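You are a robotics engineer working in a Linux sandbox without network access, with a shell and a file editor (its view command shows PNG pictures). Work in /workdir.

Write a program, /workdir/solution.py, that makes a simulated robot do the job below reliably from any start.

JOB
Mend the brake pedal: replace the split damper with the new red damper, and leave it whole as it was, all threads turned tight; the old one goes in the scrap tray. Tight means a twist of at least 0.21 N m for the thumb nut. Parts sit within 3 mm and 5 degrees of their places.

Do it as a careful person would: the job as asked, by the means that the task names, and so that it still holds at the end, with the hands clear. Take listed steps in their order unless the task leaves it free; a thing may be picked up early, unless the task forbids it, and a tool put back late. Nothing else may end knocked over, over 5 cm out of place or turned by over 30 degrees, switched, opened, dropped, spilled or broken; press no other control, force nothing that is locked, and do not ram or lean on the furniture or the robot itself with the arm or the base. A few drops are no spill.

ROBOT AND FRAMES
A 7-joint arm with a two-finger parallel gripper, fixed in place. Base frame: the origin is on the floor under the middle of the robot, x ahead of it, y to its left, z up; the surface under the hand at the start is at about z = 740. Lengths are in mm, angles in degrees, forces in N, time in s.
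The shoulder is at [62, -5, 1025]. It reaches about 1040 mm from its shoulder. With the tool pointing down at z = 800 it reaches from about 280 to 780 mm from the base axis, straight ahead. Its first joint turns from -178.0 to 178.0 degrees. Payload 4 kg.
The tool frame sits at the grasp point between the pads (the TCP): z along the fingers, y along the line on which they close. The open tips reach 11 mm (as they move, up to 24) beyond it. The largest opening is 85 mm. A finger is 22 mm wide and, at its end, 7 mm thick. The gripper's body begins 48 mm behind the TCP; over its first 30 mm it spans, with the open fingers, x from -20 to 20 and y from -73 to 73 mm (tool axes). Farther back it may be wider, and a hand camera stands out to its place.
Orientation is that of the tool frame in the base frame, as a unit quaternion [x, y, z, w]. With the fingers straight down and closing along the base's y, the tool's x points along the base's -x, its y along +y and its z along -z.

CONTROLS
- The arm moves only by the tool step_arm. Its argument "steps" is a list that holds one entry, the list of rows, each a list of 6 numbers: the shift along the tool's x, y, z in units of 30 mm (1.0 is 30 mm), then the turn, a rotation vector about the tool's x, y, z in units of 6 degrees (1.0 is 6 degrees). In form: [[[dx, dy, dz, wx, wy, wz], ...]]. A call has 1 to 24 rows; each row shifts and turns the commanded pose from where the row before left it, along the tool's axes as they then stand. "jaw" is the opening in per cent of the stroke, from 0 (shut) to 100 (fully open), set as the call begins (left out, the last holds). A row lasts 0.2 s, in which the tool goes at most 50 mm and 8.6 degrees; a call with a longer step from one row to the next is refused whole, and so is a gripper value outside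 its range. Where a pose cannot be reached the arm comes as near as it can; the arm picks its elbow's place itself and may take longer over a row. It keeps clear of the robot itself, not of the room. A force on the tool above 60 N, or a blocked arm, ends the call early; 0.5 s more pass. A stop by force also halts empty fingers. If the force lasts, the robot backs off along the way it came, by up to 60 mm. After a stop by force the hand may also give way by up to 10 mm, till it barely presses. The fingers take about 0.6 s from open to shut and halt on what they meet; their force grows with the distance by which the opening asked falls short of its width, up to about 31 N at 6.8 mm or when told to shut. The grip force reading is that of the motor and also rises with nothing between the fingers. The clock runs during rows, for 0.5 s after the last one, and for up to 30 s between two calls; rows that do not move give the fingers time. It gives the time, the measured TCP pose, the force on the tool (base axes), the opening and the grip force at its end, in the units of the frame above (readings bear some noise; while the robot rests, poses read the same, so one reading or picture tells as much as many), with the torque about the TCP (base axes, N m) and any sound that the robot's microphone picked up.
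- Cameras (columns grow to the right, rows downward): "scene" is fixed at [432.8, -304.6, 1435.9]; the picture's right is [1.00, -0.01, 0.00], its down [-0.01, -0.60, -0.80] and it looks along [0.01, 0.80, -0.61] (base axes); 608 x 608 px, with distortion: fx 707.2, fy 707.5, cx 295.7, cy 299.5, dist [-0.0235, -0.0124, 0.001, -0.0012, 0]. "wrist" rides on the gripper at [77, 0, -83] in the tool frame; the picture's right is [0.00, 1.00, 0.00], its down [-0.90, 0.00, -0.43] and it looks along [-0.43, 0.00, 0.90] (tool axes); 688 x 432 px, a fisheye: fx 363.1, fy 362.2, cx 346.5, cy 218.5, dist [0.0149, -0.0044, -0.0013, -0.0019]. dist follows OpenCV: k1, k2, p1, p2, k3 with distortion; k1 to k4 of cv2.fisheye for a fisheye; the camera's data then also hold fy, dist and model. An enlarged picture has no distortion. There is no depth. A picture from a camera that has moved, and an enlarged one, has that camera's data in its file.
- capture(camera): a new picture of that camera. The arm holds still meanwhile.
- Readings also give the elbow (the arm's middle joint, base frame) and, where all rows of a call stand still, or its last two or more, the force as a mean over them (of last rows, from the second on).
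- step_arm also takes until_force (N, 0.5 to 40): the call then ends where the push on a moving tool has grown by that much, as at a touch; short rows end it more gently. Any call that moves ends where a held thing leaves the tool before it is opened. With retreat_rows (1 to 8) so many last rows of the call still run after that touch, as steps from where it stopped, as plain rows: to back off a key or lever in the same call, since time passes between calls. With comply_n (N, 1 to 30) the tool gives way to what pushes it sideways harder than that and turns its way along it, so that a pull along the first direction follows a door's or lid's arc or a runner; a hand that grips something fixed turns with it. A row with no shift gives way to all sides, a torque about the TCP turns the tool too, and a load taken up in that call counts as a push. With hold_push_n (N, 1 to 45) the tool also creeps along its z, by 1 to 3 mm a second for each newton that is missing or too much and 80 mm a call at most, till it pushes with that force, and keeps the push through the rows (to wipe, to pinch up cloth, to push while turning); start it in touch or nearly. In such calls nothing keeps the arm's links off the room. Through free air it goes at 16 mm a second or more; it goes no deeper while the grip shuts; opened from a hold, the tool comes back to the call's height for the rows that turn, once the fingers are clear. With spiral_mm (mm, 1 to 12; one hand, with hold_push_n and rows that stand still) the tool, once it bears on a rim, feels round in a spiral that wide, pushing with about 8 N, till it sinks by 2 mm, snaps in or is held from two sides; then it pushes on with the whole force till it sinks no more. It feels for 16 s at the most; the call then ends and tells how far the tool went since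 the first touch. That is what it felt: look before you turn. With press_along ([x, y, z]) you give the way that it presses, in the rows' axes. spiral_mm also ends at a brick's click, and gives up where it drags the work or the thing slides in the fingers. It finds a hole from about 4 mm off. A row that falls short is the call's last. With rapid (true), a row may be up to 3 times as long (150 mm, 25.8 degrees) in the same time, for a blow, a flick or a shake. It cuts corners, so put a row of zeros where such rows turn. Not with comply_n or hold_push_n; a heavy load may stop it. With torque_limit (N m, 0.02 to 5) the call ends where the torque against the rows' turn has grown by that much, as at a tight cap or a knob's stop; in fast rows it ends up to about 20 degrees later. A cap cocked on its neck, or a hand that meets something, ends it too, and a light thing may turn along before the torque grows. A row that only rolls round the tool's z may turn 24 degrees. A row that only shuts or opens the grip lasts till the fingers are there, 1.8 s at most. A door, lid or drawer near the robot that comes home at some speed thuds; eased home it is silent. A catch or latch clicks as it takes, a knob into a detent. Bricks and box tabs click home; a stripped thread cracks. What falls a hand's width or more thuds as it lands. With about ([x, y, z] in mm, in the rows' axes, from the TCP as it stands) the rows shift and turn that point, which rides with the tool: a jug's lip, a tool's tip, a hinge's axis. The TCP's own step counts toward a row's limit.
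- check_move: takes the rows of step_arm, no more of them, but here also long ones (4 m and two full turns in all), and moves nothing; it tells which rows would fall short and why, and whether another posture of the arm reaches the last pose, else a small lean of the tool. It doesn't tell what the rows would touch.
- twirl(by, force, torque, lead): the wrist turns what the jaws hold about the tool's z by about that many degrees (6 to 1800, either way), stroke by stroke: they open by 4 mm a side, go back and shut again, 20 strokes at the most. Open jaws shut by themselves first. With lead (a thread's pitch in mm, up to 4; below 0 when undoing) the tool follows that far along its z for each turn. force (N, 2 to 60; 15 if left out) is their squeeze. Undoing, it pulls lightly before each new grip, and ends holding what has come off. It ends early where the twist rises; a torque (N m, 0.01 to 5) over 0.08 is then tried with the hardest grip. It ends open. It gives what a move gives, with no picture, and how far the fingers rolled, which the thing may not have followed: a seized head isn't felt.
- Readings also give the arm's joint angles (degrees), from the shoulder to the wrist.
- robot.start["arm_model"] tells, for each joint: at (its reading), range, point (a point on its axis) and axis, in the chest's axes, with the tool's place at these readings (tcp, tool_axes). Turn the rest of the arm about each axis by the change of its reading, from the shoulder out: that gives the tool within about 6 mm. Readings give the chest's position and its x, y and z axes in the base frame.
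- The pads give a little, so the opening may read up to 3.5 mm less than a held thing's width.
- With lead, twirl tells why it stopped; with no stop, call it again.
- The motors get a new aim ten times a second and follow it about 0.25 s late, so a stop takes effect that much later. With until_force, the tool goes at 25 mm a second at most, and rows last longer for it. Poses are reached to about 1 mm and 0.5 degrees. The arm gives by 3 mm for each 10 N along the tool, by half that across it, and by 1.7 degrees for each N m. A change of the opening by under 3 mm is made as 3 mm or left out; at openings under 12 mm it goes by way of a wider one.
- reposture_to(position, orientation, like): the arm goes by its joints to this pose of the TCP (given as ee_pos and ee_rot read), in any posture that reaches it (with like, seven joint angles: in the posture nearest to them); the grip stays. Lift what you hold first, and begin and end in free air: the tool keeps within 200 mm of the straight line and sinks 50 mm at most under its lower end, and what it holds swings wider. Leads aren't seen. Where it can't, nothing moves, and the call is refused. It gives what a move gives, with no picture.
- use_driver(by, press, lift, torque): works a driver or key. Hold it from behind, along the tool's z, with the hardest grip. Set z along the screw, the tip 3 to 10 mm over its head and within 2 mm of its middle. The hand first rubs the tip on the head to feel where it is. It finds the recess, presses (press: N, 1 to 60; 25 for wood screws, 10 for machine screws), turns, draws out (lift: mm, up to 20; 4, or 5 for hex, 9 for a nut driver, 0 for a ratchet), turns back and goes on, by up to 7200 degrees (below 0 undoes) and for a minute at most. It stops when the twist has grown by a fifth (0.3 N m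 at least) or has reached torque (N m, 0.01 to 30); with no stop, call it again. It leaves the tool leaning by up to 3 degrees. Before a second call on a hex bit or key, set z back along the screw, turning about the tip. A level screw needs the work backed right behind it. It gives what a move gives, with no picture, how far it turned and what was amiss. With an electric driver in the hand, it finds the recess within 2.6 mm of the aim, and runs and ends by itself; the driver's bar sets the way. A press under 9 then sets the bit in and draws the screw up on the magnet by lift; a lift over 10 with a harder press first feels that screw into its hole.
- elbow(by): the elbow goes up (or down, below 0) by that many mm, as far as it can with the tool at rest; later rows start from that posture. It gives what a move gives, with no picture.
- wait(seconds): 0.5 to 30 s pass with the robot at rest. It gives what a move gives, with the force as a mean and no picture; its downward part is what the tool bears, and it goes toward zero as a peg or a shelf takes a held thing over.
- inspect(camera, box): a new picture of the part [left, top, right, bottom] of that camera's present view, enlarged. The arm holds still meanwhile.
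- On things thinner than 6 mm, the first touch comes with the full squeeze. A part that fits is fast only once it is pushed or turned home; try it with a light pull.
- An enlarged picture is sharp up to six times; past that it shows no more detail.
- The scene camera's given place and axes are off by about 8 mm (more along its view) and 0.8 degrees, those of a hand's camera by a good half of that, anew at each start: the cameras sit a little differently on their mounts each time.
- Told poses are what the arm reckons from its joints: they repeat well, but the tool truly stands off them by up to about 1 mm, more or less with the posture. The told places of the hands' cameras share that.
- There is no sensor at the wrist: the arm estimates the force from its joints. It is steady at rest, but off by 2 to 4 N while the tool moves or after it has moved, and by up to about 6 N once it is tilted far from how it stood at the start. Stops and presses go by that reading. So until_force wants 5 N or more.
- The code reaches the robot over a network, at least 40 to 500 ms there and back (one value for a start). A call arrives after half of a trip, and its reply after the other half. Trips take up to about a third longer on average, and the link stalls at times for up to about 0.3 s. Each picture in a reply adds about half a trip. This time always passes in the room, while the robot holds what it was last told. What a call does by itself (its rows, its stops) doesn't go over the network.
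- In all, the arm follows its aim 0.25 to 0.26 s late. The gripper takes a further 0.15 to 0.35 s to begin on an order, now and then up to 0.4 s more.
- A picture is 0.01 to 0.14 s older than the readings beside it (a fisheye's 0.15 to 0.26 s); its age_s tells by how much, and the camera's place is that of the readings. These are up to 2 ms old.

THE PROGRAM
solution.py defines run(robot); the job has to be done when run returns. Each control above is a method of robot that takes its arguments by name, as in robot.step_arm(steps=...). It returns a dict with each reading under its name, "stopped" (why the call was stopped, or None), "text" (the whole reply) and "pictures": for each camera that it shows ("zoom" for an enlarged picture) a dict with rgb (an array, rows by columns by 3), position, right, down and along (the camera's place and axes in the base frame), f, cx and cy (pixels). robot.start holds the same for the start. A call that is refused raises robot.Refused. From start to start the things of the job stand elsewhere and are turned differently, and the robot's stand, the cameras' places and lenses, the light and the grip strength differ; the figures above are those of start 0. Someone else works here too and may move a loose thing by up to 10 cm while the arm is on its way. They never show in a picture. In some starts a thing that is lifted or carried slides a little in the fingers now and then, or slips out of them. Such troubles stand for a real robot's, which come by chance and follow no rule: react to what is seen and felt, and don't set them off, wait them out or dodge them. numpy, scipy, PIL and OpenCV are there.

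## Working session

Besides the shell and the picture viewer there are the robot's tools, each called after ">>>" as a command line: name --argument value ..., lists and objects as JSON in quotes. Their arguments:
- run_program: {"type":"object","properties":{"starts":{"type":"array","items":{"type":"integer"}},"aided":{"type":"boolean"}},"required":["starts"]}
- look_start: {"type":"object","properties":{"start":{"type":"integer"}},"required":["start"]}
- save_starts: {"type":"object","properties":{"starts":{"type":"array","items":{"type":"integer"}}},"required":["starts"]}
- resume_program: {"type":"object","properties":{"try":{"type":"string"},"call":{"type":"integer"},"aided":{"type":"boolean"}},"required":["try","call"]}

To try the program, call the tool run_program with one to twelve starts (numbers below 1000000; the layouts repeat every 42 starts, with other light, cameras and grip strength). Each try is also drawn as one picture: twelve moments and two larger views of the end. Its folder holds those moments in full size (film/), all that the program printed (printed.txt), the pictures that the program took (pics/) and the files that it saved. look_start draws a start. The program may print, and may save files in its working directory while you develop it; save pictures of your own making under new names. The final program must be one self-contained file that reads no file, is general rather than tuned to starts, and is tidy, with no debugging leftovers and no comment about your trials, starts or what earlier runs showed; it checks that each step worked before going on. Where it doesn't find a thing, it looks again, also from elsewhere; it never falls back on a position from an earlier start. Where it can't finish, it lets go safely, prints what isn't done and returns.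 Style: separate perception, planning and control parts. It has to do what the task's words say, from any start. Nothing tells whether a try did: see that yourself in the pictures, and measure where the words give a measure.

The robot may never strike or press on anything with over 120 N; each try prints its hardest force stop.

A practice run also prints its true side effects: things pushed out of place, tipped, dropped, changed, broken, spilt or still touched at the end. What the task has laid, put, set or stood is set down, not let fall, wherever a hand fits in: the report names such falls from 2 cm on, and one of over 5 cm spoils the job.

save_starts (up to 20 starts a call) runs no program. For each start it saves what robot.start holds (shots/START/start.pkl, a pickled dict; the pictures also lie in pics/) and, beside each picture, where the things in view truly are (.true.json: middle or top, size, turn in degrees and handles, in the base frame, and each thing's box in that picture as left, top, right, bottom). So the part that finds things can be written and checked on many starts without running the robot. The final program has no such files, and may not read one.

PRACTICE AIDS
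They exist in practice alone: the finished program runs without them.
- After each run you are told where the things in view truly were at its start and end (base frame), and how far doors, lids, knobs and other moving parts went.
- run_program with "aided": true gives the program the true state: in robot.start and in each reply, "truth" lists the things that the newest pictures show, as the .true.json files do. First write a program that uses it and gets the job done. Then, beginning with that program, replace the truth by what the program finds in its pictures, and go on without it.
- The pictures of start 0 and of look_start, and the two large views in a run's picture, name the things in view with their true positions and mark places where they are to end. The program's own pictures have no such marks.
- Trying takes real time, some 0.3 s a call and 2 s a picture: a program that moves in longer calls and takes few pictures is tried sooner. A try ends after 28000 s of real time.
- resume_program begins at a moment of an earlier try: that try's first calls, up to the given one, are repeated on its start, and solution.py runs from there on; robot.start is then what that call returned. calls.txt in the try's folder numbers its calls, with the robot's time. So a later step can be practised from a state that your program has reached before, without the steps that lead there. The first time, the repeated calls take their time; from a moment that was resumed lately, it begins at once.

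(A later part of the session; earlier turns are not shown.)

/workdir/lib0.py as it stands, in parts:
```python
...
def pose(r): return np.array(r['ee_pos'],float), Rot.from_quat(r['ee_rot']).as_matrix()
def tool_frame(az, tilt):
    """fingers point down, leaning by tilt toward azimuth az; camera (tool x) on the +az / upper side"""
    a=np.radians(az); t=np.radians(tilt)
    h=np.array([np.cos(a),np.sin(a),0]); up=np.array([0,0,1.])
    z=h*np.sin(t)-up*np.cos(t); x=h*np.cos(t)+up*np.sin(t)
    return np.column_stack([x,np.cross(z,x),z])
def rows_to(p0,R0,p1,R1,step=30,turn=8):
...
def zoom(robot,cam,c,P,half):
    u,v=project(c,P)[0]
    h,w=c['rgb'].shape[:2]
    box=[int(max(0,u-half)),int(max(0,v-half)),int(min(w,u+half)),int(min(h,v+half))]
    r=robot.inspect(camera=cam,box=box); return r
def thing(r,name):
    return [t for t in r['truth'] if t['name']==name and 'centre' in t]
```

```bash
cd /workdir; head -20 runs/007_start8/printed.txt
```

```text
go [ 450  100 1000] err [ 0.1 -0.8 -0.4] 0.05 t 2.4 F [0.4, -1.1, 0.3] w 85.2 0.0 q [17.8, 15.4, 4.8, 97.3, -1.4, 67.3, 97.3] None
go [ 450  100 1000] err [-0.9  0.4  0.4] 0.18 t 4.9 F [-2.3, -1.0, 0.6] w 85.2 0.1 q [0.4, 1.9, 10.2, 129.4, -58.0, 38.6, 98.5] None
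zero [ 0.1 -0.9 -0.3] [ 0.15 -0.21 -0.11] 5.7 [-1.8, -1.2, 0.5] [-1.76, -1.19, 0.5]
zero [ 0.1 -1.  -0.2] [ 0.15 -0.21 -0.11] 6.5 [-1.8, -1.2, 0.6] [-1.78, -1.17, 0.52]
zero [ 0.2 -1.  -0.2] [ 0.15 -0.21 -0.11] 7.2 [-1.7, -1.2, 0.6] [-1.78, -1.16, 0.51]
zero5 [ 0.2 -1.  -0.2] [ 0.15 -0.21 -0.11] 8.8 [-1.8, -1.2, 0.4] [-1.75, -1.17, 0.5]
x+.3 [ 0.2 -1.  -0.2] [ 0.15 -0.21 -0.11] 9.5 [-1.6, -1.1, 0.5] None
x+.3 [ 0.2 -1.  -0.2] [ 0.15 -0.21 -0.11] 10.3 [-1.9, -1.2, 0.4] None
x+.3 [ 0.9  0.1 -0.1] [ 0.15 -0.21 -0.11] 11.1 [-1.6, -1.2, 0.8] None
x+.3 [ 1.3 -0.7  0.6] [ 0.15 -0.21 -0.11] 11.8 [-1.0, -0.4, 0.6] None
x+.3 [ 1.8 -0.5 -0.3] [ 0.15 -0.21 -0.11] 12.6 [-1.2, -1.0, 0.7] None
x+.3 [ 1.8 -0.5 -0.3] [ 0.15 -0.21 -0.11] 13.3 [-1.2, -1.0, 0.9] None
y+1 [2.4 0.3 0.2] [ 0.15 -0.21 -0.11] 14.1 [-1.7, -0.9, 1.1] None
y+1 [ 2.1  1.8 -0.1] [ 0.15 -0.21 -0.11] 14.9 [-2.5, -1.0, 1.5] None
y+1 [2.3 2.9 0.1] [ 0.15 -0.21 -0.11] 15.6 [-1.6, -1.4, 0.8] None
y+1 [ 1.9  4.1 -0.3] [ 0.2  -0.07 -0.09] 16.4 [-1.5, -0.6, 0.7] None
y-1 [2.2 2.5 0.3] [ 0.15 -0.21 -0.11] 17.1 [-1.4, -0.3, 0.5] None
y-1 [ 1.9  1.8 -0.3] [ 0.15 -0.21 -0.11] 17.9 [-2.6, -0.1, 1.3] None
y-1 [2.3 0.1 0.1] [ 0.15 -0.21 -0.11] 18.7 [-1.6, -1.0, 1.2] None
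y-1 [ 2.  -0.6 -0.1] [ 0.15 -0.21 -0.11] 19.4 [-1.7, -1.7, 0.7] None
```

```bash
cd /workdir
cat lib0.py > proto.py; cat >> proto.py <<'E'
import json
def tip(w): return 24.3-57.15*(1-np.cos(np.arcsin((w/2-5)/57.15)))
class A2:
    def __init__(s,robot):
        s.r=robot; s.last=robot.start; s.p,s.R=pose(s.last)
    def sync(s,r):
        s.last=r; s.p,s.R=pose(r)
    def go(s,p,R=None,step=30,turn=8,lab='',**kw):
        if R is None: R=s.R
        p=np.array(p,float)
        rows=rows_to(s.p,s.R,p,R,step,turn)
        for k in range(0,len(rows),24):
            s.last=s.r.step_arm(steps=[rows[k:k+24]],**kw)
            if s.last['stopped']: break
        p1,R1=pose(s.last); s.p,s.R=p,R
        if s.last['stopped'] or np.linalg.norm(p1-p)>1.6: s.sync(s.last)
        print(lab,np.round(p,1),'err',np.round(p1-p,1),round(np.degrees(Rot.from_matrix(R.T@R1).magnitude()),2),'t',s.last['t'],'F',s.last['ft_force'],'w',s.last['gripper_width'],s.last['grasp_force'],'q',np.round(s.last['joint angles']).astype(int),s.last['stopped'] or '')
        return s.last
    def jaw(s,j):
        s.last=s.r.step_arm(steps=[[[0]*6]],jaw=j)
        print('jaw',j,'w',s.last['gripper_width'],s.last['grasp_force'],'t',s.last['t'],s.last['ft_force'],np.round(pose(s.last)[0]-s.p,1))
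        return s.last
    def snap(s,lab,cam='wrist'):
        r=s.r.capture(camera=cam); s.n=getattr(s,'n',0)+1
        pickle.dump(dict(r,label=lab),open(f'snap_{s.n:03d}_{lab}.pkl','wb'))
        return r
def tr(r,names=None):
    print('   TRUTH',[(t['name'][:6],t['centre'],t['tilt']) for t in r['truth'] if 'centre' in t and (names is None or t['name'] in names)])
PARTS=[('brass collar',23.5,12),('coil spring',27.5,32),('spacer',31,9),('yellow damper',27.5,20),('spacer',31,9),('split damper',27.5,20)]
def tcp_for(foot,R,d,h):
    clear=1.2 if h<15 else (2.5 if h<25 else 8)
    fwd=1.5 if h<15 else 3
    hdir=R[:,0]*[1,1,0]; hdir/=np.linalg.norm(hdir)
    corner=np.array(foot,float)+[0,0,clear]-fwd*hdir
    return corner-R@np.array([-11,0,tip(d)])
def run(robot):
    a=A2(robot)
    sc=robot.start['pictures']['scene']
    rod=np.array(thing(robot.start,'thumb nut')[0]['centre'])[:2]
    red=np.array(thing(robot.start,'red damper')[0]['centre'])
    tray=np.array([t for t in robot.start['truth'] if 'top' in t][0]['top'])
    rad=np.degrees(np.arctan2(rod[1],rod[0]))
    V=tool_frame(rad+30,0); T=tool_frame(rad+70,40)
    a.go([*rod,1080],tool_frame(rad+100,0),jaw=60)
    spots=[np.array(s,float) for s in [(620,-40),(620,-120),(400,-160),(400,60),(400,140),(620,60)]]
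    for az in (100,10,-80):
        a.go([*rod,960],tool_frame(rad+az,0)); a.snap('calib')
    a.go([*rod,960],V); a.snap('calib')
    a.go([*rod,913],V,step=15)
    for i in range(6):
        r=robot.twirl(by=-1080,force=20,torque=0.6,lead=-1.25); a.sync(r); print(r['stopped'],r['t'],r['ee_pos'],r['fingers rolled'])
        if r['stopped']: break
    a.go(a.p+[0,0,15],step=10); a.snap('nutheld')
    a.go([*rod,945],V); a.snap('nutheld')
    s=spots[0]
    a.go([*s,945],V); a.go([*s,790],V); a.snap('nutheld')
    r=a.go([*s,755],V,until_force=6,step=5,lab='set'); nutz=a.p[2]
    a.jaw(60); a.go([*s,800],V); tr(a.snap('nutparked'),['thumb nut'])
    a.go([*s,960],V)
    z=888; parked=[]
    for k,(name,d,h) in enumerate(PARTS):
        z-=h; print('==',name)
        top=tcp_for([*rod,912],T,d,h)
        a.go(top,T); a.snap('overrod')
        a.go(tcp_for([*rod,z],T,d,h),T,until_force=10,step=10,lab='down')
        a.jaw(0); a.snap('gripped')
        if k in(2,5): zoom(robot,'scene',sc,[*rod,z+20],60)
        a.go(top,T,step=10,until_force=15,lab='lift'); tr(a.snap('lifted'),[name])
        if name=='split damper': s=tray[:2]; zt=744
        else: s=spots[k+1]; zt=740
        a.go(tcp_for([*s,912],T,d,h),T); a.go(tcp_for([*s,zt+12],T,d,h),T); tr(a.snap('carried'),[name])
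        a.go(tcp_for([*s,zt-5],T,d,h),T,until_force=6,step=3,lab='set')
        a.jaw(60); a.go(tcp_for([*s,zt+45],T,d,h),T); tr(a.snap('parked'),[name])
        a.go(tcp_for([*s,912],T,d,h),T)
        parked.append((name,d,h,s,z))
    parked[-1]=('red damper',27.5,20,red[:2],786)
    for name,d,h,s,z in parked[::-1]:
        print('==',name)
        a.go(tcp_for([*s,912],T,d,h),T); a.snap('far'); a.go(tcp_for([*s,785],T,d,h),T); r=a.snap('near'); tr(r,[name])
        a.go(tcp_for([*s,740],T,d,h),T,until_force=10,step=10,lab='down')
        a.jaw(0); a.go(tcp_for([*s,912],T,d,h),T); a.snap('picked')
        a.go(tcp_for([*rod,912],T,d,h),T); a.go(tcp_for([*rod,905],T,d,h),T); tr(a.snap('aim'),[name])
        r=a.go(tcp_for([*rod,z-4],T,d,h),T,until_force=8,step=5,lab='thread'); tr(a.snap('seated'),[name])
        a.jaw(60); a.go(tcp_for([*rod,912],T,d,h),T); tr(a.snap('overrod'),[name])
    s=spots[0]
    a.go([*rod,960],V); a.go([*s,960],V); a.go([*s,800],V); a.snap('nutnear'); a.go([*s,765],V,until_force=10,step=10)
    a.jaw(0); a.go([*s,945],V); a.go([*rod,945],V); a.go([*rod,930],V); tr(a.snap('nutaim'),['thumb nut'])
    r=a.go([*rod,910],V,until_force=6,step=2,lab='nutset'); tr(a.snap('nuton'),['thumb nut'])
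    for i in range(6):
        r=robot.twirl(by=1080,force=20,torque=0.3,lead=1.25); a.sync(r); print(r['text']); tr(r,['thumb nut','brake pedal'])
        if r['stopped']: break
    a.go(a.p+[0,0,80]); a.snap('end')
E
cp proto.py solution.py
```

```text
(no output)
```

>>> run_program --starts '[8]' --aided true

```text
start 8: the program ran to its end; ended at 493 s after 229 calls; force stops 0; side effects: none; picture: runs/008_start8/film.png
truly, at the start (base frame, mm): brake pedal middle [533.0, 126.0, 820.0], turned -95.0 degrees; red damper middle [443.0, -76.0, 750.0], turned -80.0 degrees; spacer middle [523.0, 18.0, 810.0], turned -95.0 degrees; yellow damper middle [523.0, 18.0, 825.0], turned -95.0 degrees; spacer middle [523.0, 18.0, 839.0], turned -95.0 degrees; coil spring middle [523.0, 18.0, 860.0], turned -95.0 degrees; brass collar middle [523.0, 18.0, 882.0], turned -95.0 degrees; thumb nut middle [523.0, 18.0, 895.0], turned -95.0 degrees; split damper middle [523.0, 18.0, 796.0], turned -95.0 degrees; scrap tray top [510.0, -240.0, 744.0], turned -90.0 degrees
truly, at the end (base frame, mm): 
t 466.3 [-1.9, -0.8, 1.3] [0.  0.5 0. ]
 [ 617.4 -128.   938.6] err [-0.2  0.6  0.2] 0.28 t 468.2 F [-2.3, -0.3, 0.7] w 23.7 34.8 q [-61  71 -82  68  32  75  71] 
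 [520.4  10.  938.6] err [-1.  -0.3 -0.5] 0.17 t 470.1 F [-0.9, -0.9, -0.3] w 23.7 34.6 q [-67  62 -84 102  32  52  54] 
 [520.4  10.  931.6] err [-0.9  0.1 -0.1] 0.14 t 470.9 F [-2.0, -1.5, -0.7] w 23.7 35.0 q [-67  63 -84 102  32  51  54] 
   TRUTH []
thread [520.4  10.  898.6] err [-0.7  0.3  0.2] 0.14 t 472.9 F [-2.4, -0.6, 1.2] w 23.7 34.9 q [-66  65 -81 104  34  48  55] 
   TRUTH []
jaw 60 w 51.6 0.0 t 474.4 [-2.3, -0.4, 1.6] [-0.7  0.2  0.2]
 [520.4  10.  938.6] err [-0.6 -0.2 -0.3] 0.25 t 475.4 F [-2.1, -2.6, -0.1] w 51.6 0.1 q [-67  62 -85 102  32  52  54] 
   TRUTH []
 [523.  18. 960.] err [-0.5 -0.6  0.4] 0.14 t 477.4 F [0.8, -0.8, -0.1] w 51.6 0.0 q [-31  36 -56  89  31  71   3] 
 [620. -40. 960.] err [-0.9  0.4 -0.3] 0.34 t 478.8 F [1.3, -0.8, 0.3] w 51.6 0.0 q [-28  48 -52  67  36  82  13] 
 [620. -40. 800.] err [-1.   0.3 -0.4] 0.32 t 480.6 F [1.0, -0.7, 0.9] w 51.6 0.1 q [-27  58 -46  79  44  62   6] 
 [620. -40. 765.] err [-0.8  0.  -0.1] 0.22 t 482.6 F [-0.1, -1.2, 0.0] w 51.6 0.2 q [-26  60 -44  80  45  58   5] 
jaw 0 w 0.0 27.2 t 484.0 [1.4, -0.9, 0.2] [-0.3 -0.4 -0.5]
 [620. -40. 945.] err [-0.4 -0.1  0. ] 0.19 t 485.9 F [-0.2, 1.2, 0.6] w 0.0 26.7 q [-28  48 -52  68  37  79  12] 
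 [523.  18. 945.] err [-1.   0.  -0.3] 0.22 t 487.3 F [0.8, -0.3, 0.0] w 0.0 26.9 q [-31  37 -56  91  33  69   1] 
 [523.  18. 930.] err [-0.6  0.6 -0.2] 0.25 t 488.0 F [1.2, -1.2, 1.1] w 0.0 27.3 q [-31  39 -55  92  34  68   1] 
   TRUTH []
nutset [523.  18. 910.] err [-0.6  0.4 14.5] 0.22 t 489.8 F [0.2, 0.0, 2.1] w 0.0 27.4 q [-31  39 -54  92  34  67   0] stopped in row 6: the force on the tool changed by as much as was asked; the commanded pose now lies on the row's line, as far along as the tool got
   TRUTH []
t: 492.0
ee_pos: [522.4, 18.4, 924.4]
ee_rot: [0.961, 0.277, -0.001, 0.0]
ft_force: [0.4, 0.0, 1.2]
mean force: [0.24, 0.1, 1.38]
moment: [0.11, -0.09, 0.01]
gripper_width: 0.0
grasp_force: 27.3
joint angles: [-30.6, 38.8, -54.5, 92.5, 33.8, 66.6, 0.4]
elbow: [279.9, -139.2, 1356.1]
chest position: [-0.0, -0.1, 1024.8]
chest axes: [[1.0, 0.0, 0.0], [0.0, 1.0, 0.0], [0.0, 0.0, 1.0]]
fingers rolled: 0.0
strokes: 0
stopped: the jaws are shut, and hold nothing
   TRUTH []
 [ 522.4   18.4 1004.4] err [-0.7 -0.2  0.2] 0.11 t 493.2 F [0.8, -1.0, 1.0] w 0.0 27.5 q [-32  34 -57  84  28  78   5]
```

```bash
cd /workdir; cut -c1-190 runs/008_start8/printed.txt | sed -e 's/stopped in row.*/STOP/' -e 's/ q \[.*\]//' | head -120
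```

```text
 [ 523.   18. 1080.] err [ 0.3 -0.3 -0.2] 0.4 t 2.6 F [0.0, 0.0, 0.7] w 51.3 0.0 
 [523.  18. 960.] err [ 0.3  0.  -0.9] 0.26 t 3.9 F [0.1, -1.3, 0.5] w 51.3 0.1 
 [523.  18. 960.] err [-0.4  0.   0. ] 0.18 t 7.0 F [0.4, -1.2, 0.8] w 51.3 0.1 
 [523.  18. 960.] err [-0.7 -0.5  0. ] 0.26 t 10.1 F [0.1, -0.8, -0.2] w 51.3 0.2 
 [523.  18. 960.] err [-0.2 -0.3  0.2] 0.18 t 13.6 F [0.5, -0.4, -0.2] w 51.3 0.1 
 [523.  18. 913.] err [-0.5 -0.9  0.1] 0.12 t 15.0 F [0.1, -0.1, -0.1] w 51.3 0.1 
None 92.3 [523.1, 18.3, 917.7] -900.0
None 162.0 [523.0, 17.9, 920.6] -720.0
it has come off its thread and is still held 230.9 [523.7, 17.8, 927.5] -720.0
 [523.7  17.8 942.5] err [-0.1  0.2  0.9] 0.0 t 231.9 F [1.3, -0.5, -0.4] w 31.5 34.5 
 [523.  18. 945.] err [-0.5  0.9 -1.7] 153.05 t 233.6 F [1.0, -0.5, 1.0] w 31.5 34.9 
 [620. -40. 945.] err [-98.6  58.9  -2.1] 152.64 t 234.5 F [1.1, -0.6, -0.3] w 31.5 35.0 
 [620. -40. 790.] err [-99.7  59.3 152.8] 152.64 t 235.2 F [0.8, -0.4, -0.9] w 31.5 34.0 
set [620. -40. 755.] err [-100.4   59.9  186.5] 152.07 t 236.9 F [0.8, -0.8, -0.2] w 31.5 35.2 
jaw 60 w 50.7 0.0 t 238.0 [0.1, -0.5, 0.4] [0.  0.1 0. ]
 [620. -40. 800.] err [-101.5   60.2  140.3] 151.72 t 238.8 F [0.9, -0.5, 0.4] w 50.7 0.0 
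   TRUTH []
 [620. -40. 960.] err [-102.1   61.5  -19.8] 151.15 t 239.7 F [-0.1, -1.0, -0.1] w 50.7 0.1 
== brass collar
 [520.4  10.  938.6] err [ 0.6 -0.6  0.3] 0.52 t 244.6 F [-1.2, -1.0, 0.6] w 50.7 0.1 
down [520.4  10.  902.6] err [-0.2  0.2  0. ] 0.53 t 246.7 F [-2.5, -2.2, 0.9] w 50.7 0.1 
jaw 0 w 24.0 34.6 t 248.4 [-2.4, -2.1, 0.7] [0.  0.3 0.3]
lift [520.4  10.  938.6] err [ 0.  -0.5  0.1] 0.53 t 250.5 F [-1.6, -0.4, 0.5] w 24.0 34.8 
   TRUTH []
 [ 617.4 -128.   938.6] err [0.1 0.2 0.1] 0.41 t 252.5 F [-2.1, 0.2, 0.7] w 24.0 35.3 
 [ 617.4 -128.   778.6] err [1.3 0.5 0.3] 0.51 t 254.3 F [-2.0, -1.4, 0.5] w 23.7 34.7 
   TRUTH []
set [ 617.4 -128.   761.6] err [1.  0.1 5.5] 0.52 t 256.4 F [-1.3, -1.9, 2.4] w 23.7 34.5 STOP
jaw 60 w 51.6 0.1 t 257.6 [-0.8, -2.0, 1.8] [ 0.   0.  -0.1]
 [ 617.4 -128.   811.6] err [0.4 0.3 0.5] 0.21 t 258.5 F [-1.0, -1.4, 0.1] w 51.6 0.0 
   TRUTH []
 [ 617.4 -128.   938.6] err [-0.1  0.7  0.5] 0.34 t 260.2 F [-1.5, -1.0, 0.4] w 51.6 0.0 
== coil spring
 [520.    8.7 945.2] err [ 0.1  0.4 -0.2] 0.38 t 261.9 F [-2.2, -0.9, 1.0] w 51.6 0.2 
down [520.    8.7 877.2] err [0.4 0.9 0. ] 0.24 t 265.4 F [-1.3, -0.7, 1.7] w 51.6 0.0 
jaw 0 w 27.6 34.5 t 267.2 [-1.2, -0.8, 2.6] [0.4 0.7 0.5]
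lift [520.    8.7 945.2] err [ 0.5  0.3 -0.1] 0.21 t 270.6 F [-2.2, -2.3, 0.3] w 27.6 35.0 
   TRUTH []
 [ 397.  -169.3  945.2] err [0.1 0.9 1.2] 0.15 t 272.9 F [-1.8, -1.2, 1.3] w 27.6 35.3 
 [ 397.  -169.3  785.2] err [0.4 0.3 0.4] 0.24 t 274.6 F [-1.8, -1.3, 0.5] w 27.6 35.1 
   TRUTH []
set [ 397.  -169.3  768.2] err [0.1 0.3 5.8] 0.21 t 276.7 F [-2.8, -0.5, 1.3] w 27.6 35.0 STOP
jaw 60 w 50.7 0.0 t 278.0 [-2.4, -0.3, 0.8] [0. 0. 0.]
 [ 397.  -169.3  818.2] err [-0.1 -0.2  0.3] 0.24 t 279.0 F [-2.2, -1.1, 1.5] w 50.7 0.2 
   TRUTH []
 [ 397.  -169.3  945.2] err [-0.5 -0.3  0.3] 0.23 t 280.8 F [-1.9, -0.5, 0.2] w 50.7 0.1 
== spacer
 [520.5  10.3 938.1] err [-0.   0.5  0.3] 0.46 t 283.0 F [-2.2, -1.0, 0.9] w 50.7 0.1 
down [520.5  10.3 861.1] err [-0.3  0.7 -0.6] 0.24 t 286.8 F [-2.3, -1.4, 1.2] w 50.7 0.1 
jaw 0 w 31.5 34.5 t 288.6 [-2.4, -1.5, 1.0] [-0.5 -0.2 -0.4]
lift [520.5  10.3 938.1] err [-0.5  0.1 -0.2] 0.16 t 292.5 F [-2.0, -1.2, 0.3] w 31.5 35.3 
   TRUTH []
 [397.5  52.3 938.1] err [-0.8  0.3 -0. ] 0.16 t 294.3 F [-1.3, -0.5, 0.4] w 31.5 34.7 
 [397.5  52.3 778.1] err [-0.1 -0.6  0.2] 0.16 t 296.1 F [-1.5, -1.9, 0.9] w 31.5 34.5 
   TRUTH []
set [397.5  52.3 761.1] err [0.2 0.3 4.4] 0.16 t 298.1 F [-1.8, -0.2, 1.6] w 31.5 34.4 STOP
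jaw 60 w 51.6 0.0 t 299.3 [-1.7, -0.1, 1.4] [ 0.  -0.2  0. ]
 [397.5  52.3 811.1] err [-0.2  0.2  0.5] 0.41 t 300.2 F [-2.7, -0.7, -0.4] w 51.6 0.1 
   TRUTH []
 [397.5  52.3 938.1] err [ 0.1 -0.1  0.3] 0.04 t 301.9 F [-2.1, -1.6, -0.6] w 51.6 0.0 
== yellow damper
 [520.    8.7 939.7] err [ 0.  -0.3 -0.2] 0.49 t 303.5 F [-2.5, -0.5, 0.5] w 51.6 0.0 
down [520.    8.7 842.7] err [ 0.  -0.3  0.5] 0.24 t 308.1 F [-2.7, -1.8, 0.7] w 51.6 0.0 
jaw 0 w 27.6 35.5 t 309.8 [-2.7, -1.4, 0.4] [-0.1 -0.3  0.6]
lift [520.    8.7 939.7] err [ 0.  -0.4 -0.3] 0.24 t 314.4 F [-2.4, -0.7, 0.4] w 27.6 34.5 
   TRUTH []
 [397.  130.7 939.7] err [ 0.1  0.3 -0.1] 0.16 t 316.2 F [-1.5, -0.8, 0.4] w 27.6 34.6 
 [397.  130.7 779.7] err [-0.2 -0.1  0.3] 0.06 t 318.0 F [-1.2, -1.0, 0.3] w 27.6 35.4 
   TRUTH []
set [397.  130.7 762.7] err [-0.4 -0.   5.5] 0.11 t 320.0 F [-2.4, -0.7, 0.7] w 27.6 35.0 STOP
jaw 60 w 50.7 0.0 t 321.3 [-2.1, 0.1, -0.1] [0. 0. 0.]
 [397.  130.7 812.7] err [ 0.4 -0.   0.4] 0.21 t 322.4 F [-1.8, -1.4, 0.0] w 50.7 0.1 
   TRUTH []
 [397.  130.7 939.7] err [ 0.1 -0.3 -0.2] 0.32 t 324.1 F [-2.4, -0.7, 0.9] w 50.7 0.1 
== spacer
 [520.5  10.3 938.1] err [ 0.6 -0.6 -0.1] 0.36 t 325.9 F [-0.7, 0.2, 1.4] w 50.7 0.1 
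down [520.5  10.3 832.1] err [ 0.5  0.3 -0.7] 0.15 t 330.8 F [-1.8, -0.4, 0.5] w 50.7 0.1 
jaw 0 w 31.5 34.6 t 332.7 [-1.7, -0.2, 0.3] [ 0.5  0.3 -0.4]
lift [520.5  10.3 938.1] err [-0.1 -0.2  0.3] 0.15 t 337.6 F [-1.5, -1.5, 1.2] w 31.5 34.5 
   TRUTH []
 [617.5  52.3 938.1] err [ 0.6 -0.4 -0.2] 0.24 t 339.1 F [-1.4, -0.9, 0.9] w 31.5 34.7 
 [617.5  52.3 778.1] err [ 0.1 -0.1 -0.7] 0.15 t 340.9 F [-3.2, -1.4, 1.1] w 31.5 34.7 
   TRUTH []
set [617.5  52.3 761.1] err [ 0.5 -0.   4.7] 0.15 t 343.1 F [-2.3, 0.2, 1.3] w 31.5 35.2 STOP
jaw 60 w 51.6 0.1 t 344.6 [-2.5, 0.3, 0.7] [0. 0. 0.]
 [617.5  52.3 811.1] err [-0. -0. -0.] 0.17 t 345.6 F [-0.1, -0.3, 0.6] w 51.6 0.2 
   TRUTH []
 [617.5  52.3 938.1] err [-0.3 -0.7  0.6] 0.15 t 347.3 F [-1.7, -2.0, 0.2] w 51.6 0.0 
== split damper
 [520.    8.7 939.7] err [-1.6 -0.2  0. ] 0.32 t 348.6 F [-2.5, -1.6, 0.3] w 51.6 0.0 
down [520.    8.7 813.7] err [-0.5  0.5  0.1] 0.21 t 354.4 F [-1.0, -0.1, 0.7] w 51.6 0.0 
jaw 0 w 27.6 35.1 t 356.2 [-1.6, -0.3, 0.8] [-0.6  0.6  0. ]
lift [520.    8.7 939.7] err [-0.7  0.4 -0.2] 0.06 t 362.1 F [-2.3, -1.1, 0.2] w 27.6 34.3 
   TRUTH []
 [ 507.  -249.3  939.7] err [-1.1  0.2 -0.6] 0.19 t 364.6 F [-1.2, 0.3, 0.2] w 27.6 35.3 
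 [ 507.  -249.3  783.7] err [-0.5 -0.  -0.7] 0.19 t 366.3 F [-1.0, -0.2, 1.1] w 27.6 34.5 
   TRUTH []
set [ 507.  -249.3  766.7] err [-0.6  0.5  5. ] 0.19 t 368.4 F [-2.1, -1.5, 1.5] w 27.6 35.0 STOP
jaw 60 w 50.7 0.0 t 369.5 [-1.8, -1.7, 0.9] [0. 0. 0.]
 [ 507.  -249.3  816.7] err [0.4 0.1 0.1] 0.06 t 370.5 F [-1.6, -1.2, 0.8] w 50.7 0.0 
   TRUTH []
 [ 507.  -249.3  939.7] err [-0.1  0.5  0.1] 0.06 t 372.1 F [-1.7, -0.3, 0.4] w 50.7 0.0 
== red damper
 [440.  -85.3 939.7] err [-0.9  0.4 -1. ] 0.13 t 373.9 F [-2.1, -0.7, 1.0] w 50.7 0.1 
 [440.  -85.3 812.7] err [ 0.1  1.  -0.9] 0.13 t 375.7 F [-2.6, -0.5, 0.3] w 50.7 0.1 
   TRUTH []
down [440.  -85.3 767.7] err [ 0.3  0.3 -1. ] 0.13 t 378.2 F [-1.5, -1.5, 1.1] w 50.7 0.1 
jaw 0 w 24.0 34.9 t 379.9 [-1.7, -1.5, 1.8] [ 0.2  0.2 -0.8]
 [440.  -85.3 939.7] err [-0.4  0.7 -0.3] 0.25 t 381.6 F [-2.0, -1.4, 0.6] w 24.0 35.1 
 [520.    8.7 939.7] err [-0.1  0.6 -0.9] 0.31 t 383.3 F [-2.6, -1.1, 1.1] w 24.0 35.3 
 [520.    8.7 932.7] err [ 0.2  0.5 -1.4] 0.16 t 384.1 F [-2.1, -1.0, 1.4] w 24.0 35.2 
   TRUTH []
thread [520.    8.7 809.7] err [-3.000e-01 -1.000e-01  1.162e+02] 0.24 t 385.4 F [-2.5, -0.6, 0.2] w 24.0 35.4 STOP
   TRUTH []
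jaw 60 w 50.7 0.1 t 386.9 [-2.2, -0.9, 0.2] [0. 0. 0.]
 [520.    8.7 939.7] err [-0.4  0.5  0.6] 0.24 t 387.6 F [-1.4, -1.7, 0.2] w 50.7 0.1 
   TRUTH []
== spacer
 [617.5  52.3 938.1] err [ 0.1  1.4 -0. ] 0.24 t 389.3 F [-2.0, -0.9, 1.2] w 50.7 0.0 
 [617.5  52.3 811.1] err [ 0.4  1.2 -0.2] 0.28 t 391.1 F [-2.3, -0.8, 1.6] w 50.7 0.1 
```

View /workdir/runs/008_start8/film.png

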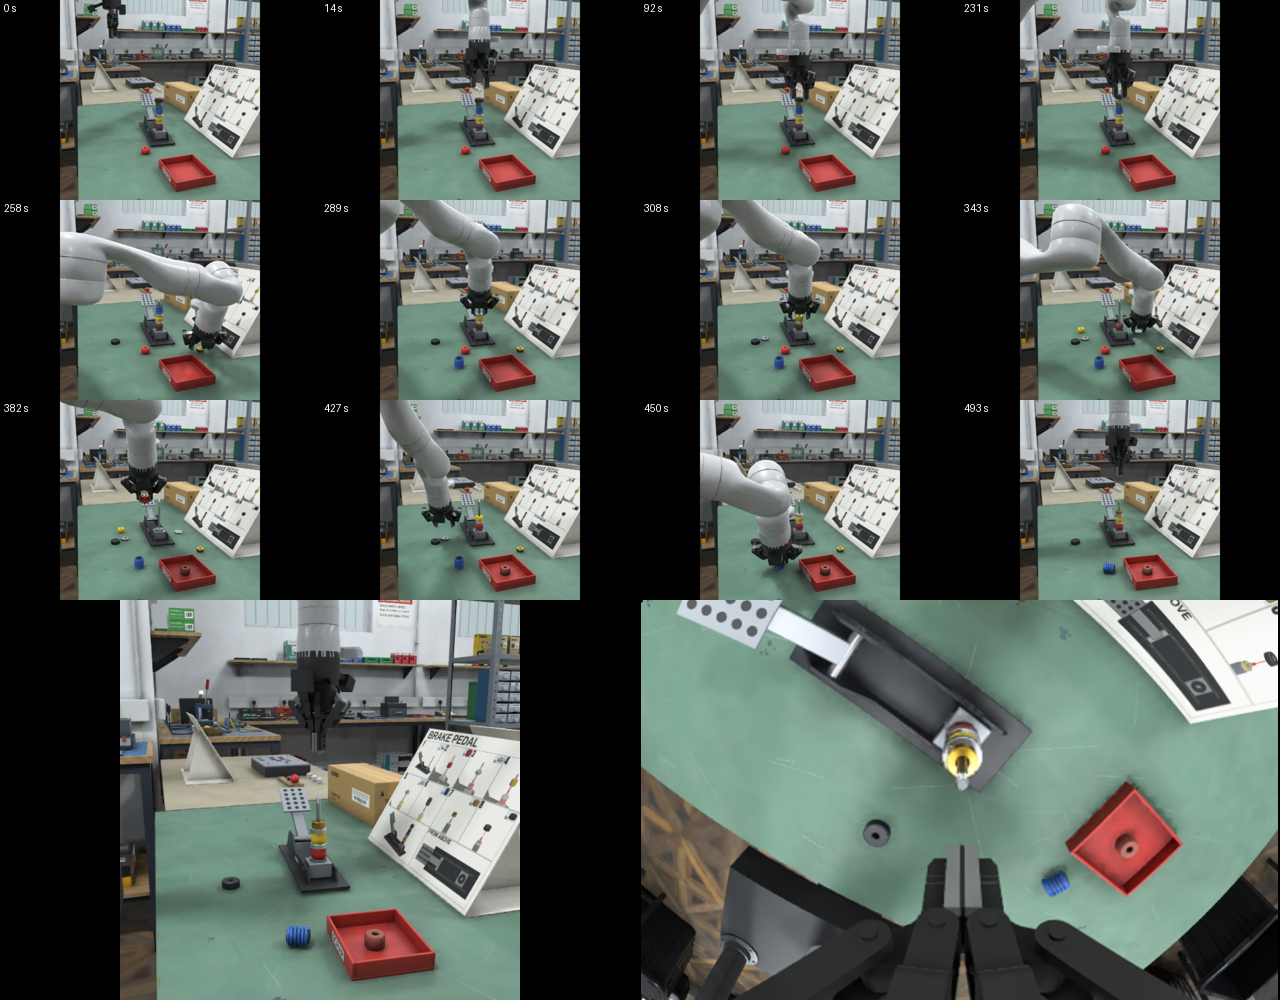

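```bash
cd /workdir; cut -c1-190 runs/008_start8/printed.txt | sed -e 's/stopped in row.*/STOP/' -e 's/ q \[.*\]//' | tail -n +120 | grep -E "==|down|jaw|thread" | head -32; ls runs/008_start8/*.pkl | xargs -n1 basename | tr '\n' ' '; python3 -c "
import pickle,glob
for f in sorted(glob.glob('runs/008_start8/snap*'))[:9]:
    r=pickle.load(open(f,'rb')); print(f[-20:],len(r['truth']))
"; cat > ms.py <<'E'
import sys,cv2,numpy as np,pickle,glob
# ms.py out ncols dir crop(x0,y0,x1,y1) scale ids...
out=sys.argv[1];n=int(sys.argv[2]);d=sys.argv[3];x0,y0,x1,y1=map(int,sys.argv[4].split(','));s=float(sys.argv[5]);ims=[]
for i in sys.argv[6:]:
    f=glob.glob(f'{d}/snap_{int(i):03d}*')[0]; r=pickle.load(open(f,'rb'))
    im=list(r['pictures'].values())[0]['rgb'][y0:y1,x0:x1,::-1]
    im=cv2.resize(im,None,fx=s,fy=s,interpolation=cv2.INTER_AREA if s<1 else cv2.INTER_CUBIC)
    cv2.putText(im,f.split('/')[-1][5:-4],(3,14),0,0.5,(0,0,255),1); ims.append(im)
while len(ims)%n: ims.append(ims[0]*0)
cv2.imwrite(out,np.vstack([np.hstack(ims[k:k+n]) for k in range(0,len(ims),n)]))
E
```

```text
down [617.5  52.3 766.1] err [0.5 1.2 0.4] 0.32 t 393.6 F [-2.1, -0.7, 1.4] w 50.7 0.1 
jaw 0 w 31.5 34.8 t 395.4 [-2.1, -0.7, 1.6] [0.4 1.2 0.5]
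thread [520.5  10.3 828.1] err [0.5 0.9 4.4] 0.32 t 404.7 F [-2.2, -0.7, 2.6] w 31.5 34.9 STOP
jaw 60 w 51.6 0.0 t 406.1 [-2.0, -0.5, 1.8] [0.  0.1 0. ]
== yellow damper
down [397.  130.7 767.7] err [-0.5 -0.3 -0.7] 0.39 t 413.5 F [-1.7, -1.2, 0.9] w 51.6 0.1 
jaw 0 w 24.3 34.7 t 415.4 [-1.8, -1.6, 1.2] [-0.6 -0.4 -0.5]
thread [520.    8.7 838.7] err [ 0.  -0.2 88.1] 0.52 t 421.2 F [-1.0, -2.0, 0.6] w 24.0 35.2 STOP
jaw 60 w 51.3 0.2 t 423.1 [-1.3, -2.0, 0.6] [-0.1 -0.1  0. ]
== spacer
down [397.5  52.3 766.1] err [-0.1  1.2 -0.2] 0.35 t 429.6 F [-2.1, -0.7, 1.4] w 51.3 0.1 
jaw 0 w 32.1 35.3 t 431.3 [-2.2, -0.6, 1.4] [-0.3  1.1 -0.2]
thread [520.5  10.3 857.1] err [-0.  -0.   3.7] 0.35 t 439.4 F [-2.0, -1.7, 1.8] w 31.5 34.8 STOP
jaw 60 w 51.6 0.0 t 440.7 [-2.0, -1.5, 1.2] [-0.1  0.   0. ]
== coil spring
down [ 397.  -169.3  773.2] err [-0.3 -0.1 -0.2] 0.27 t 448.4 F [-1.5, -1.1, 1.6] w 51.6 0.2 
jaw 0 w 27.6 35.0 t 449.8 [-1.4, -0.9, 1.4] [-0.4 -0.1 -0.5]
thread [520.    8.7 873.2] err [ 0.3 -0.4 52.8] 0.19 t 456.1 F [-2.0, -0.6, 1.4] w 0.0 27.3 STOP
jaw 60 w 51.6 0.0 t 457.5 [-1.0, -1.0, 0.7] [-0.4  0.3 -0.1]
== brass collar
down [ 617.4 -128.   766.6] err [ 0.   0.5 -0.3] 0.19 t 464.4 F [-1.8, -0.9, 1.1] w 51.6 0.0 
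jaw 0 w 23.7 34.8 t 466.3 [-1.9, -0.8, 1.3] [0.  0.5 0. ]
thread [520.4  10.  898.6] err [-0.7  0.3  0.2] 0.14 t 472.9 F [-2.4, -0.6, 1.2] w 23.7 34.9 
jaw 60 w 51.6 0.0 t 474.4 [-2.3, -0.4, 1.6] [-0.7  0.2  0.2]
jaw 0 w 0.0 27.2 t 484.0 [1.4, -0.9, 0.2] [-0.3 -0.4 -0.5]
stopped: the jaws are shut, and hold nothing
snap_001_calib.pkl snap_002_calib.pkl snap_003_calib.pkl snap_004_calib.pkl snap_005_nutheld.pkl snap_006_nutheld.pkl snap_007_nutheld.pkl snap_008_nutparked.pkl snap_009_overrod.pkl snap_010_gripped.pkl snap_011_lifted.pkl snap_012_carried.pkl snap_013_parked.pkl snap_014_overrod.pkl snap_015_gripped.pkl snap_016_lifted.pkl snap_017_carried.pkl snap_018_parked.pkl snap_019_overrod.pkl snap_020_gripped.pkl snap_021_lifted.pkl snap_022_carried.pkl snap_023_parked.pkl snap_024_overrod.pkl snap_025_gripped.pkl snap_026_lifted.pkl snap_027_carried.pkl snap_028_parked.pkl snap_029_overrod.pkl snap_030_gripped.pkl snap_031_lifted.pkl snap_032_carried.pkl snap_033_parked.pkl snap_034_overrod.pkl snap_035_gripped.pkl snap_036_lifted.pkl snap_037_carried.pkl snap_038_parked.pkl snap_039_far.pkl snap_040_near.pkl snap_041_picked.pkl snap_042_aim.pkl snap_043_seated.pkl snap_044_overrod.pkl snap_045_far.pkl snap_046_near.pkl snap_047_picked.pkl snap_048_aim.pkl snap_049_seated.pkl snap_050_overrod.pkl snap_051_far.pkl snap_052_near.pkl snap_053_picked.pkl snap_054_aim.pkl snap_055_seated.pkl snap_056_overrod.pkl snap_057_far.pkl snap_058_near.pkl snap_059_picked.pkl snap_060_aim.pkl snap_061_seated.pkl snap_062_overrod.pkl snap_063_far.pkl snap_064_near.pkl snap_065_picked.pkl snap_066_aim.pkl snap_067_seated.pkl snap_068_overrod.pkl snap_069_far.pkl snap_070_near.pkl snap_071_picked.pkl snap_072_aim.pkl snap_073_seated.pkl snap_074_overrod.pkl snap_075_nutnear.pkl snap_076_nutaim.pkl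 snap_077_nuton.pkl snap_078_end.pkl 8/snap_001_calib.pkl 12
8/snap_002_calib.pkl 12
8/snap_003_calib.pkl 12
8/snap_004_calib.pkl 12
snap_005_nutheld.pkl 12
snap_006_nutheld.pkl 12
snap_007_nutheld.pkl 12
ap_008_nutparked.pkl 0
snap_009_overrod.pkl 0
```

```bash
cd /workdir; python3 ms.py view/a.png 6 runs/008_start8 244,150,444,350 1.6 14 15 16 21 26 36 40 41 42 43 44 48 52 53 54 63 64 65 66 67 70 71 72 34
```

```text
(no output)
```

View /workdir/view/a.png

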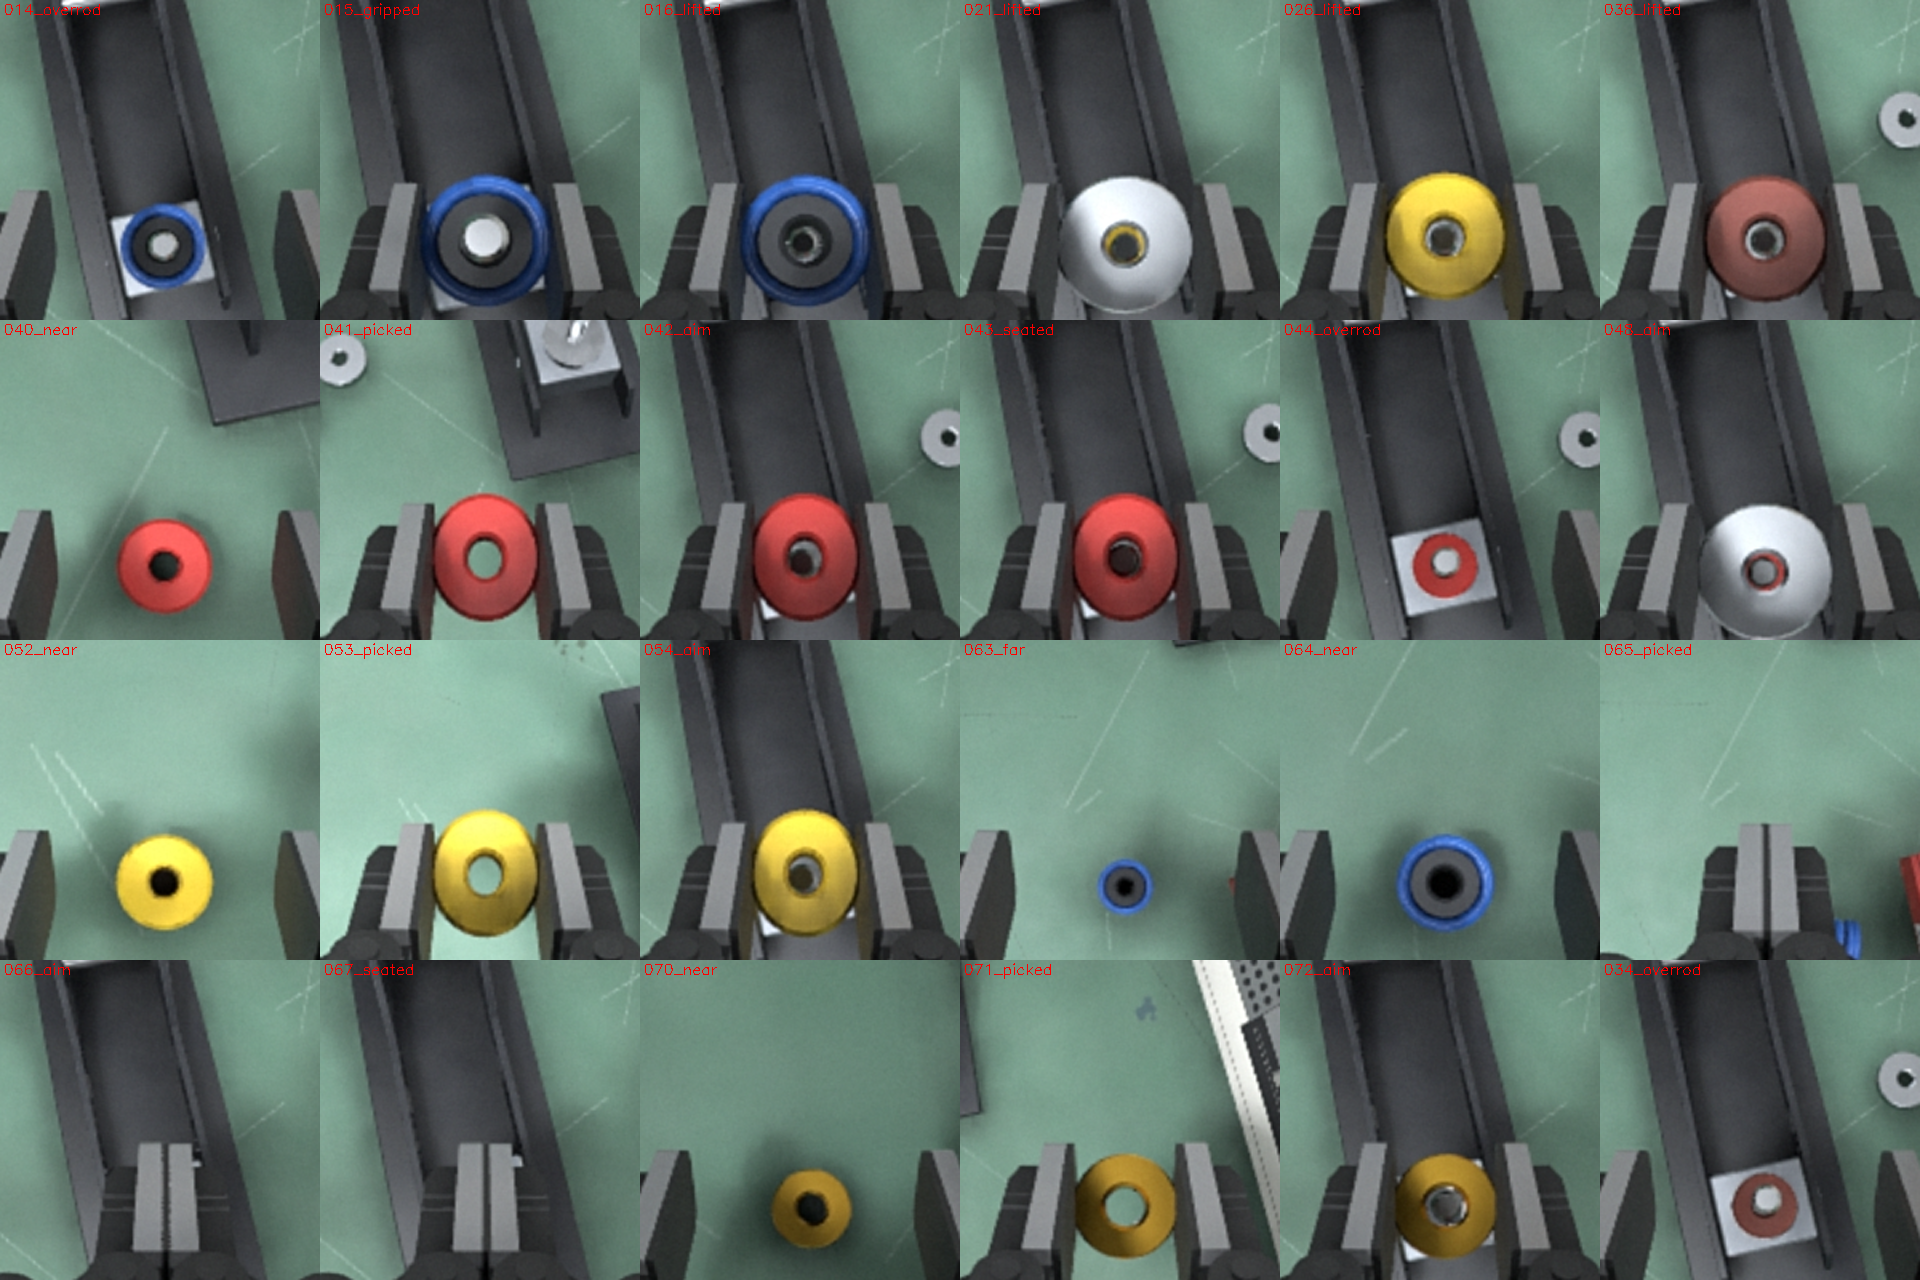

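```bash
cd /workdir
grep -n -A7 "== coil" runs/008_start8/printed.txt | tail -8 | cut -c1-250; grep -n -A1 "jaw 0 w 27.6 35.0 t 449" runs/008_start8/printed.txt | head -3 >/dev/null; awk '$2>370 && $2<384' runs/008_start8/calls.txt | head -20; python3 ms.py view/a.png 4 runs/008_start8 194,80,494,380 1.6 1 2 4 9
```

```text
163:== coil spring
164- [ 397.  -169.3  945.2] err [-1.2 -0.2 -0.5] 0.38 t 444.3 F [-1.1, -0.5, 0.6] w 51.6 0.1 q [-94  69 -92  99  31  74  73] 
165- [ 397.  -169.3  818.2] err [-0.2 -0.3 -0.8] 0.15 t 446.0 F [-2.0, -1.2, 0.6] w 51.6 0.1 q [-93  79 -81 104  42  64  76] 
166-   TRUTH []
167-down [ 397.  -169.3  773.2] err [-0.3 -0.1 -0.2] 0.27 t 448.4 F [-1.5, -1.1, 1.6] w 51.6 0.2 q [-92  83 -76 104  46  60  77] 
168-jaw 0 w 27.6 35.0 t 449.8 [-1.4, -0.9, 1.4] [-0.4 -0.1 -0.5]
169- [ 397.  -169.3  945.2] err [ -0.8  -1.1 -21.8] 0.48 t 451.4 F [-2.5, -0.4, 1.6] w 0.0 27.5 q [-94  70 -90 100  33  72  73] stopped in row 6: the held thing left the tool; the commanded pose is now the measured one
170- [520.    8.7 945.2] err [0.1 0.8 0.6] 0.29 t 453.7 F [-2.3, -0.1, 2.4] w 0.0 26.9 q [-67  62 -86 101  32  53  54] 
116 370.5 s step_arm
117 370.5 s capture
118 372.1 s step_arm
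119 373.9 s step_arm
120 374.0 s capture
121 375.7 s step_arm
122 375.8 s capture
123 378.2 s step_arm
124 379.9 s step_arm
125 381.6 s step_arm
126 381.7 s capture
127 383.3 s step_arm
```

View /workdir/view/a.png

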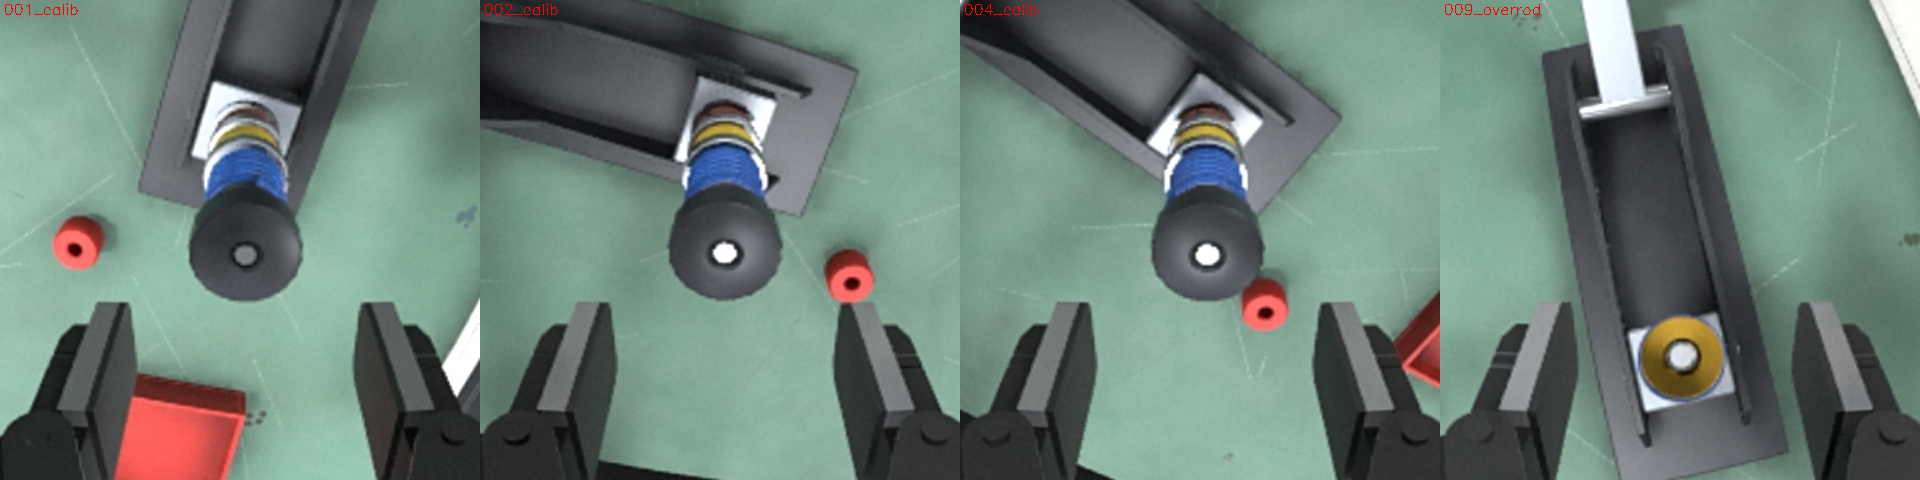

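```bash
cd /workdir; sed '/^def run/,$d' proto.py > protolib.py; cat protolib.py > solution.py; cat >> solution.py <<'E'
def run(robot):
    a=A2(robot)
    rod=np.array([523,18.]); red=np.array([443,-76.]); T=tool_frame(2+70,40); d,h=27.5,20
    a.sync(robot.start)
    for j in (34,45,33,45,32,45,31,45,30,45,29,45,28,45,31):
        a.jaw(j)
    r=robot.wait(seconds=1); print(r['gripper_width'],r['grasp_force'])
    a.go(tcp_for([*red,912],T,d,h),T); a.snap('picked')
    a.go(tcp_for([*rod,912],T,d,h),T); a.go(tcp_for([*rod,905],T,d,h),T); a.snap('aim')
    r=a.go(tcp_for([*rod,786-4],T,d,h),T,until_force=8,step=5,lab='thread'); a.snap('seated')
    a.jaw(60); a.go(tcp_for([*rod,912],T,d,h),T); tr(a.snap('overrod'))
    a.go(tcp_for([*rod,786],T,d,h),T,until_force=10,step=10,lab='down')
    for j in (31,45,30): a.jaw(j)
    a.go(tcp_for([*rod,912],T,d,h),T,until_force=10,step=10,lab='lift'); a.snap('lifted')
    a.jaw(0); a.snap('lifted')
E
```

```text
(no output)
```

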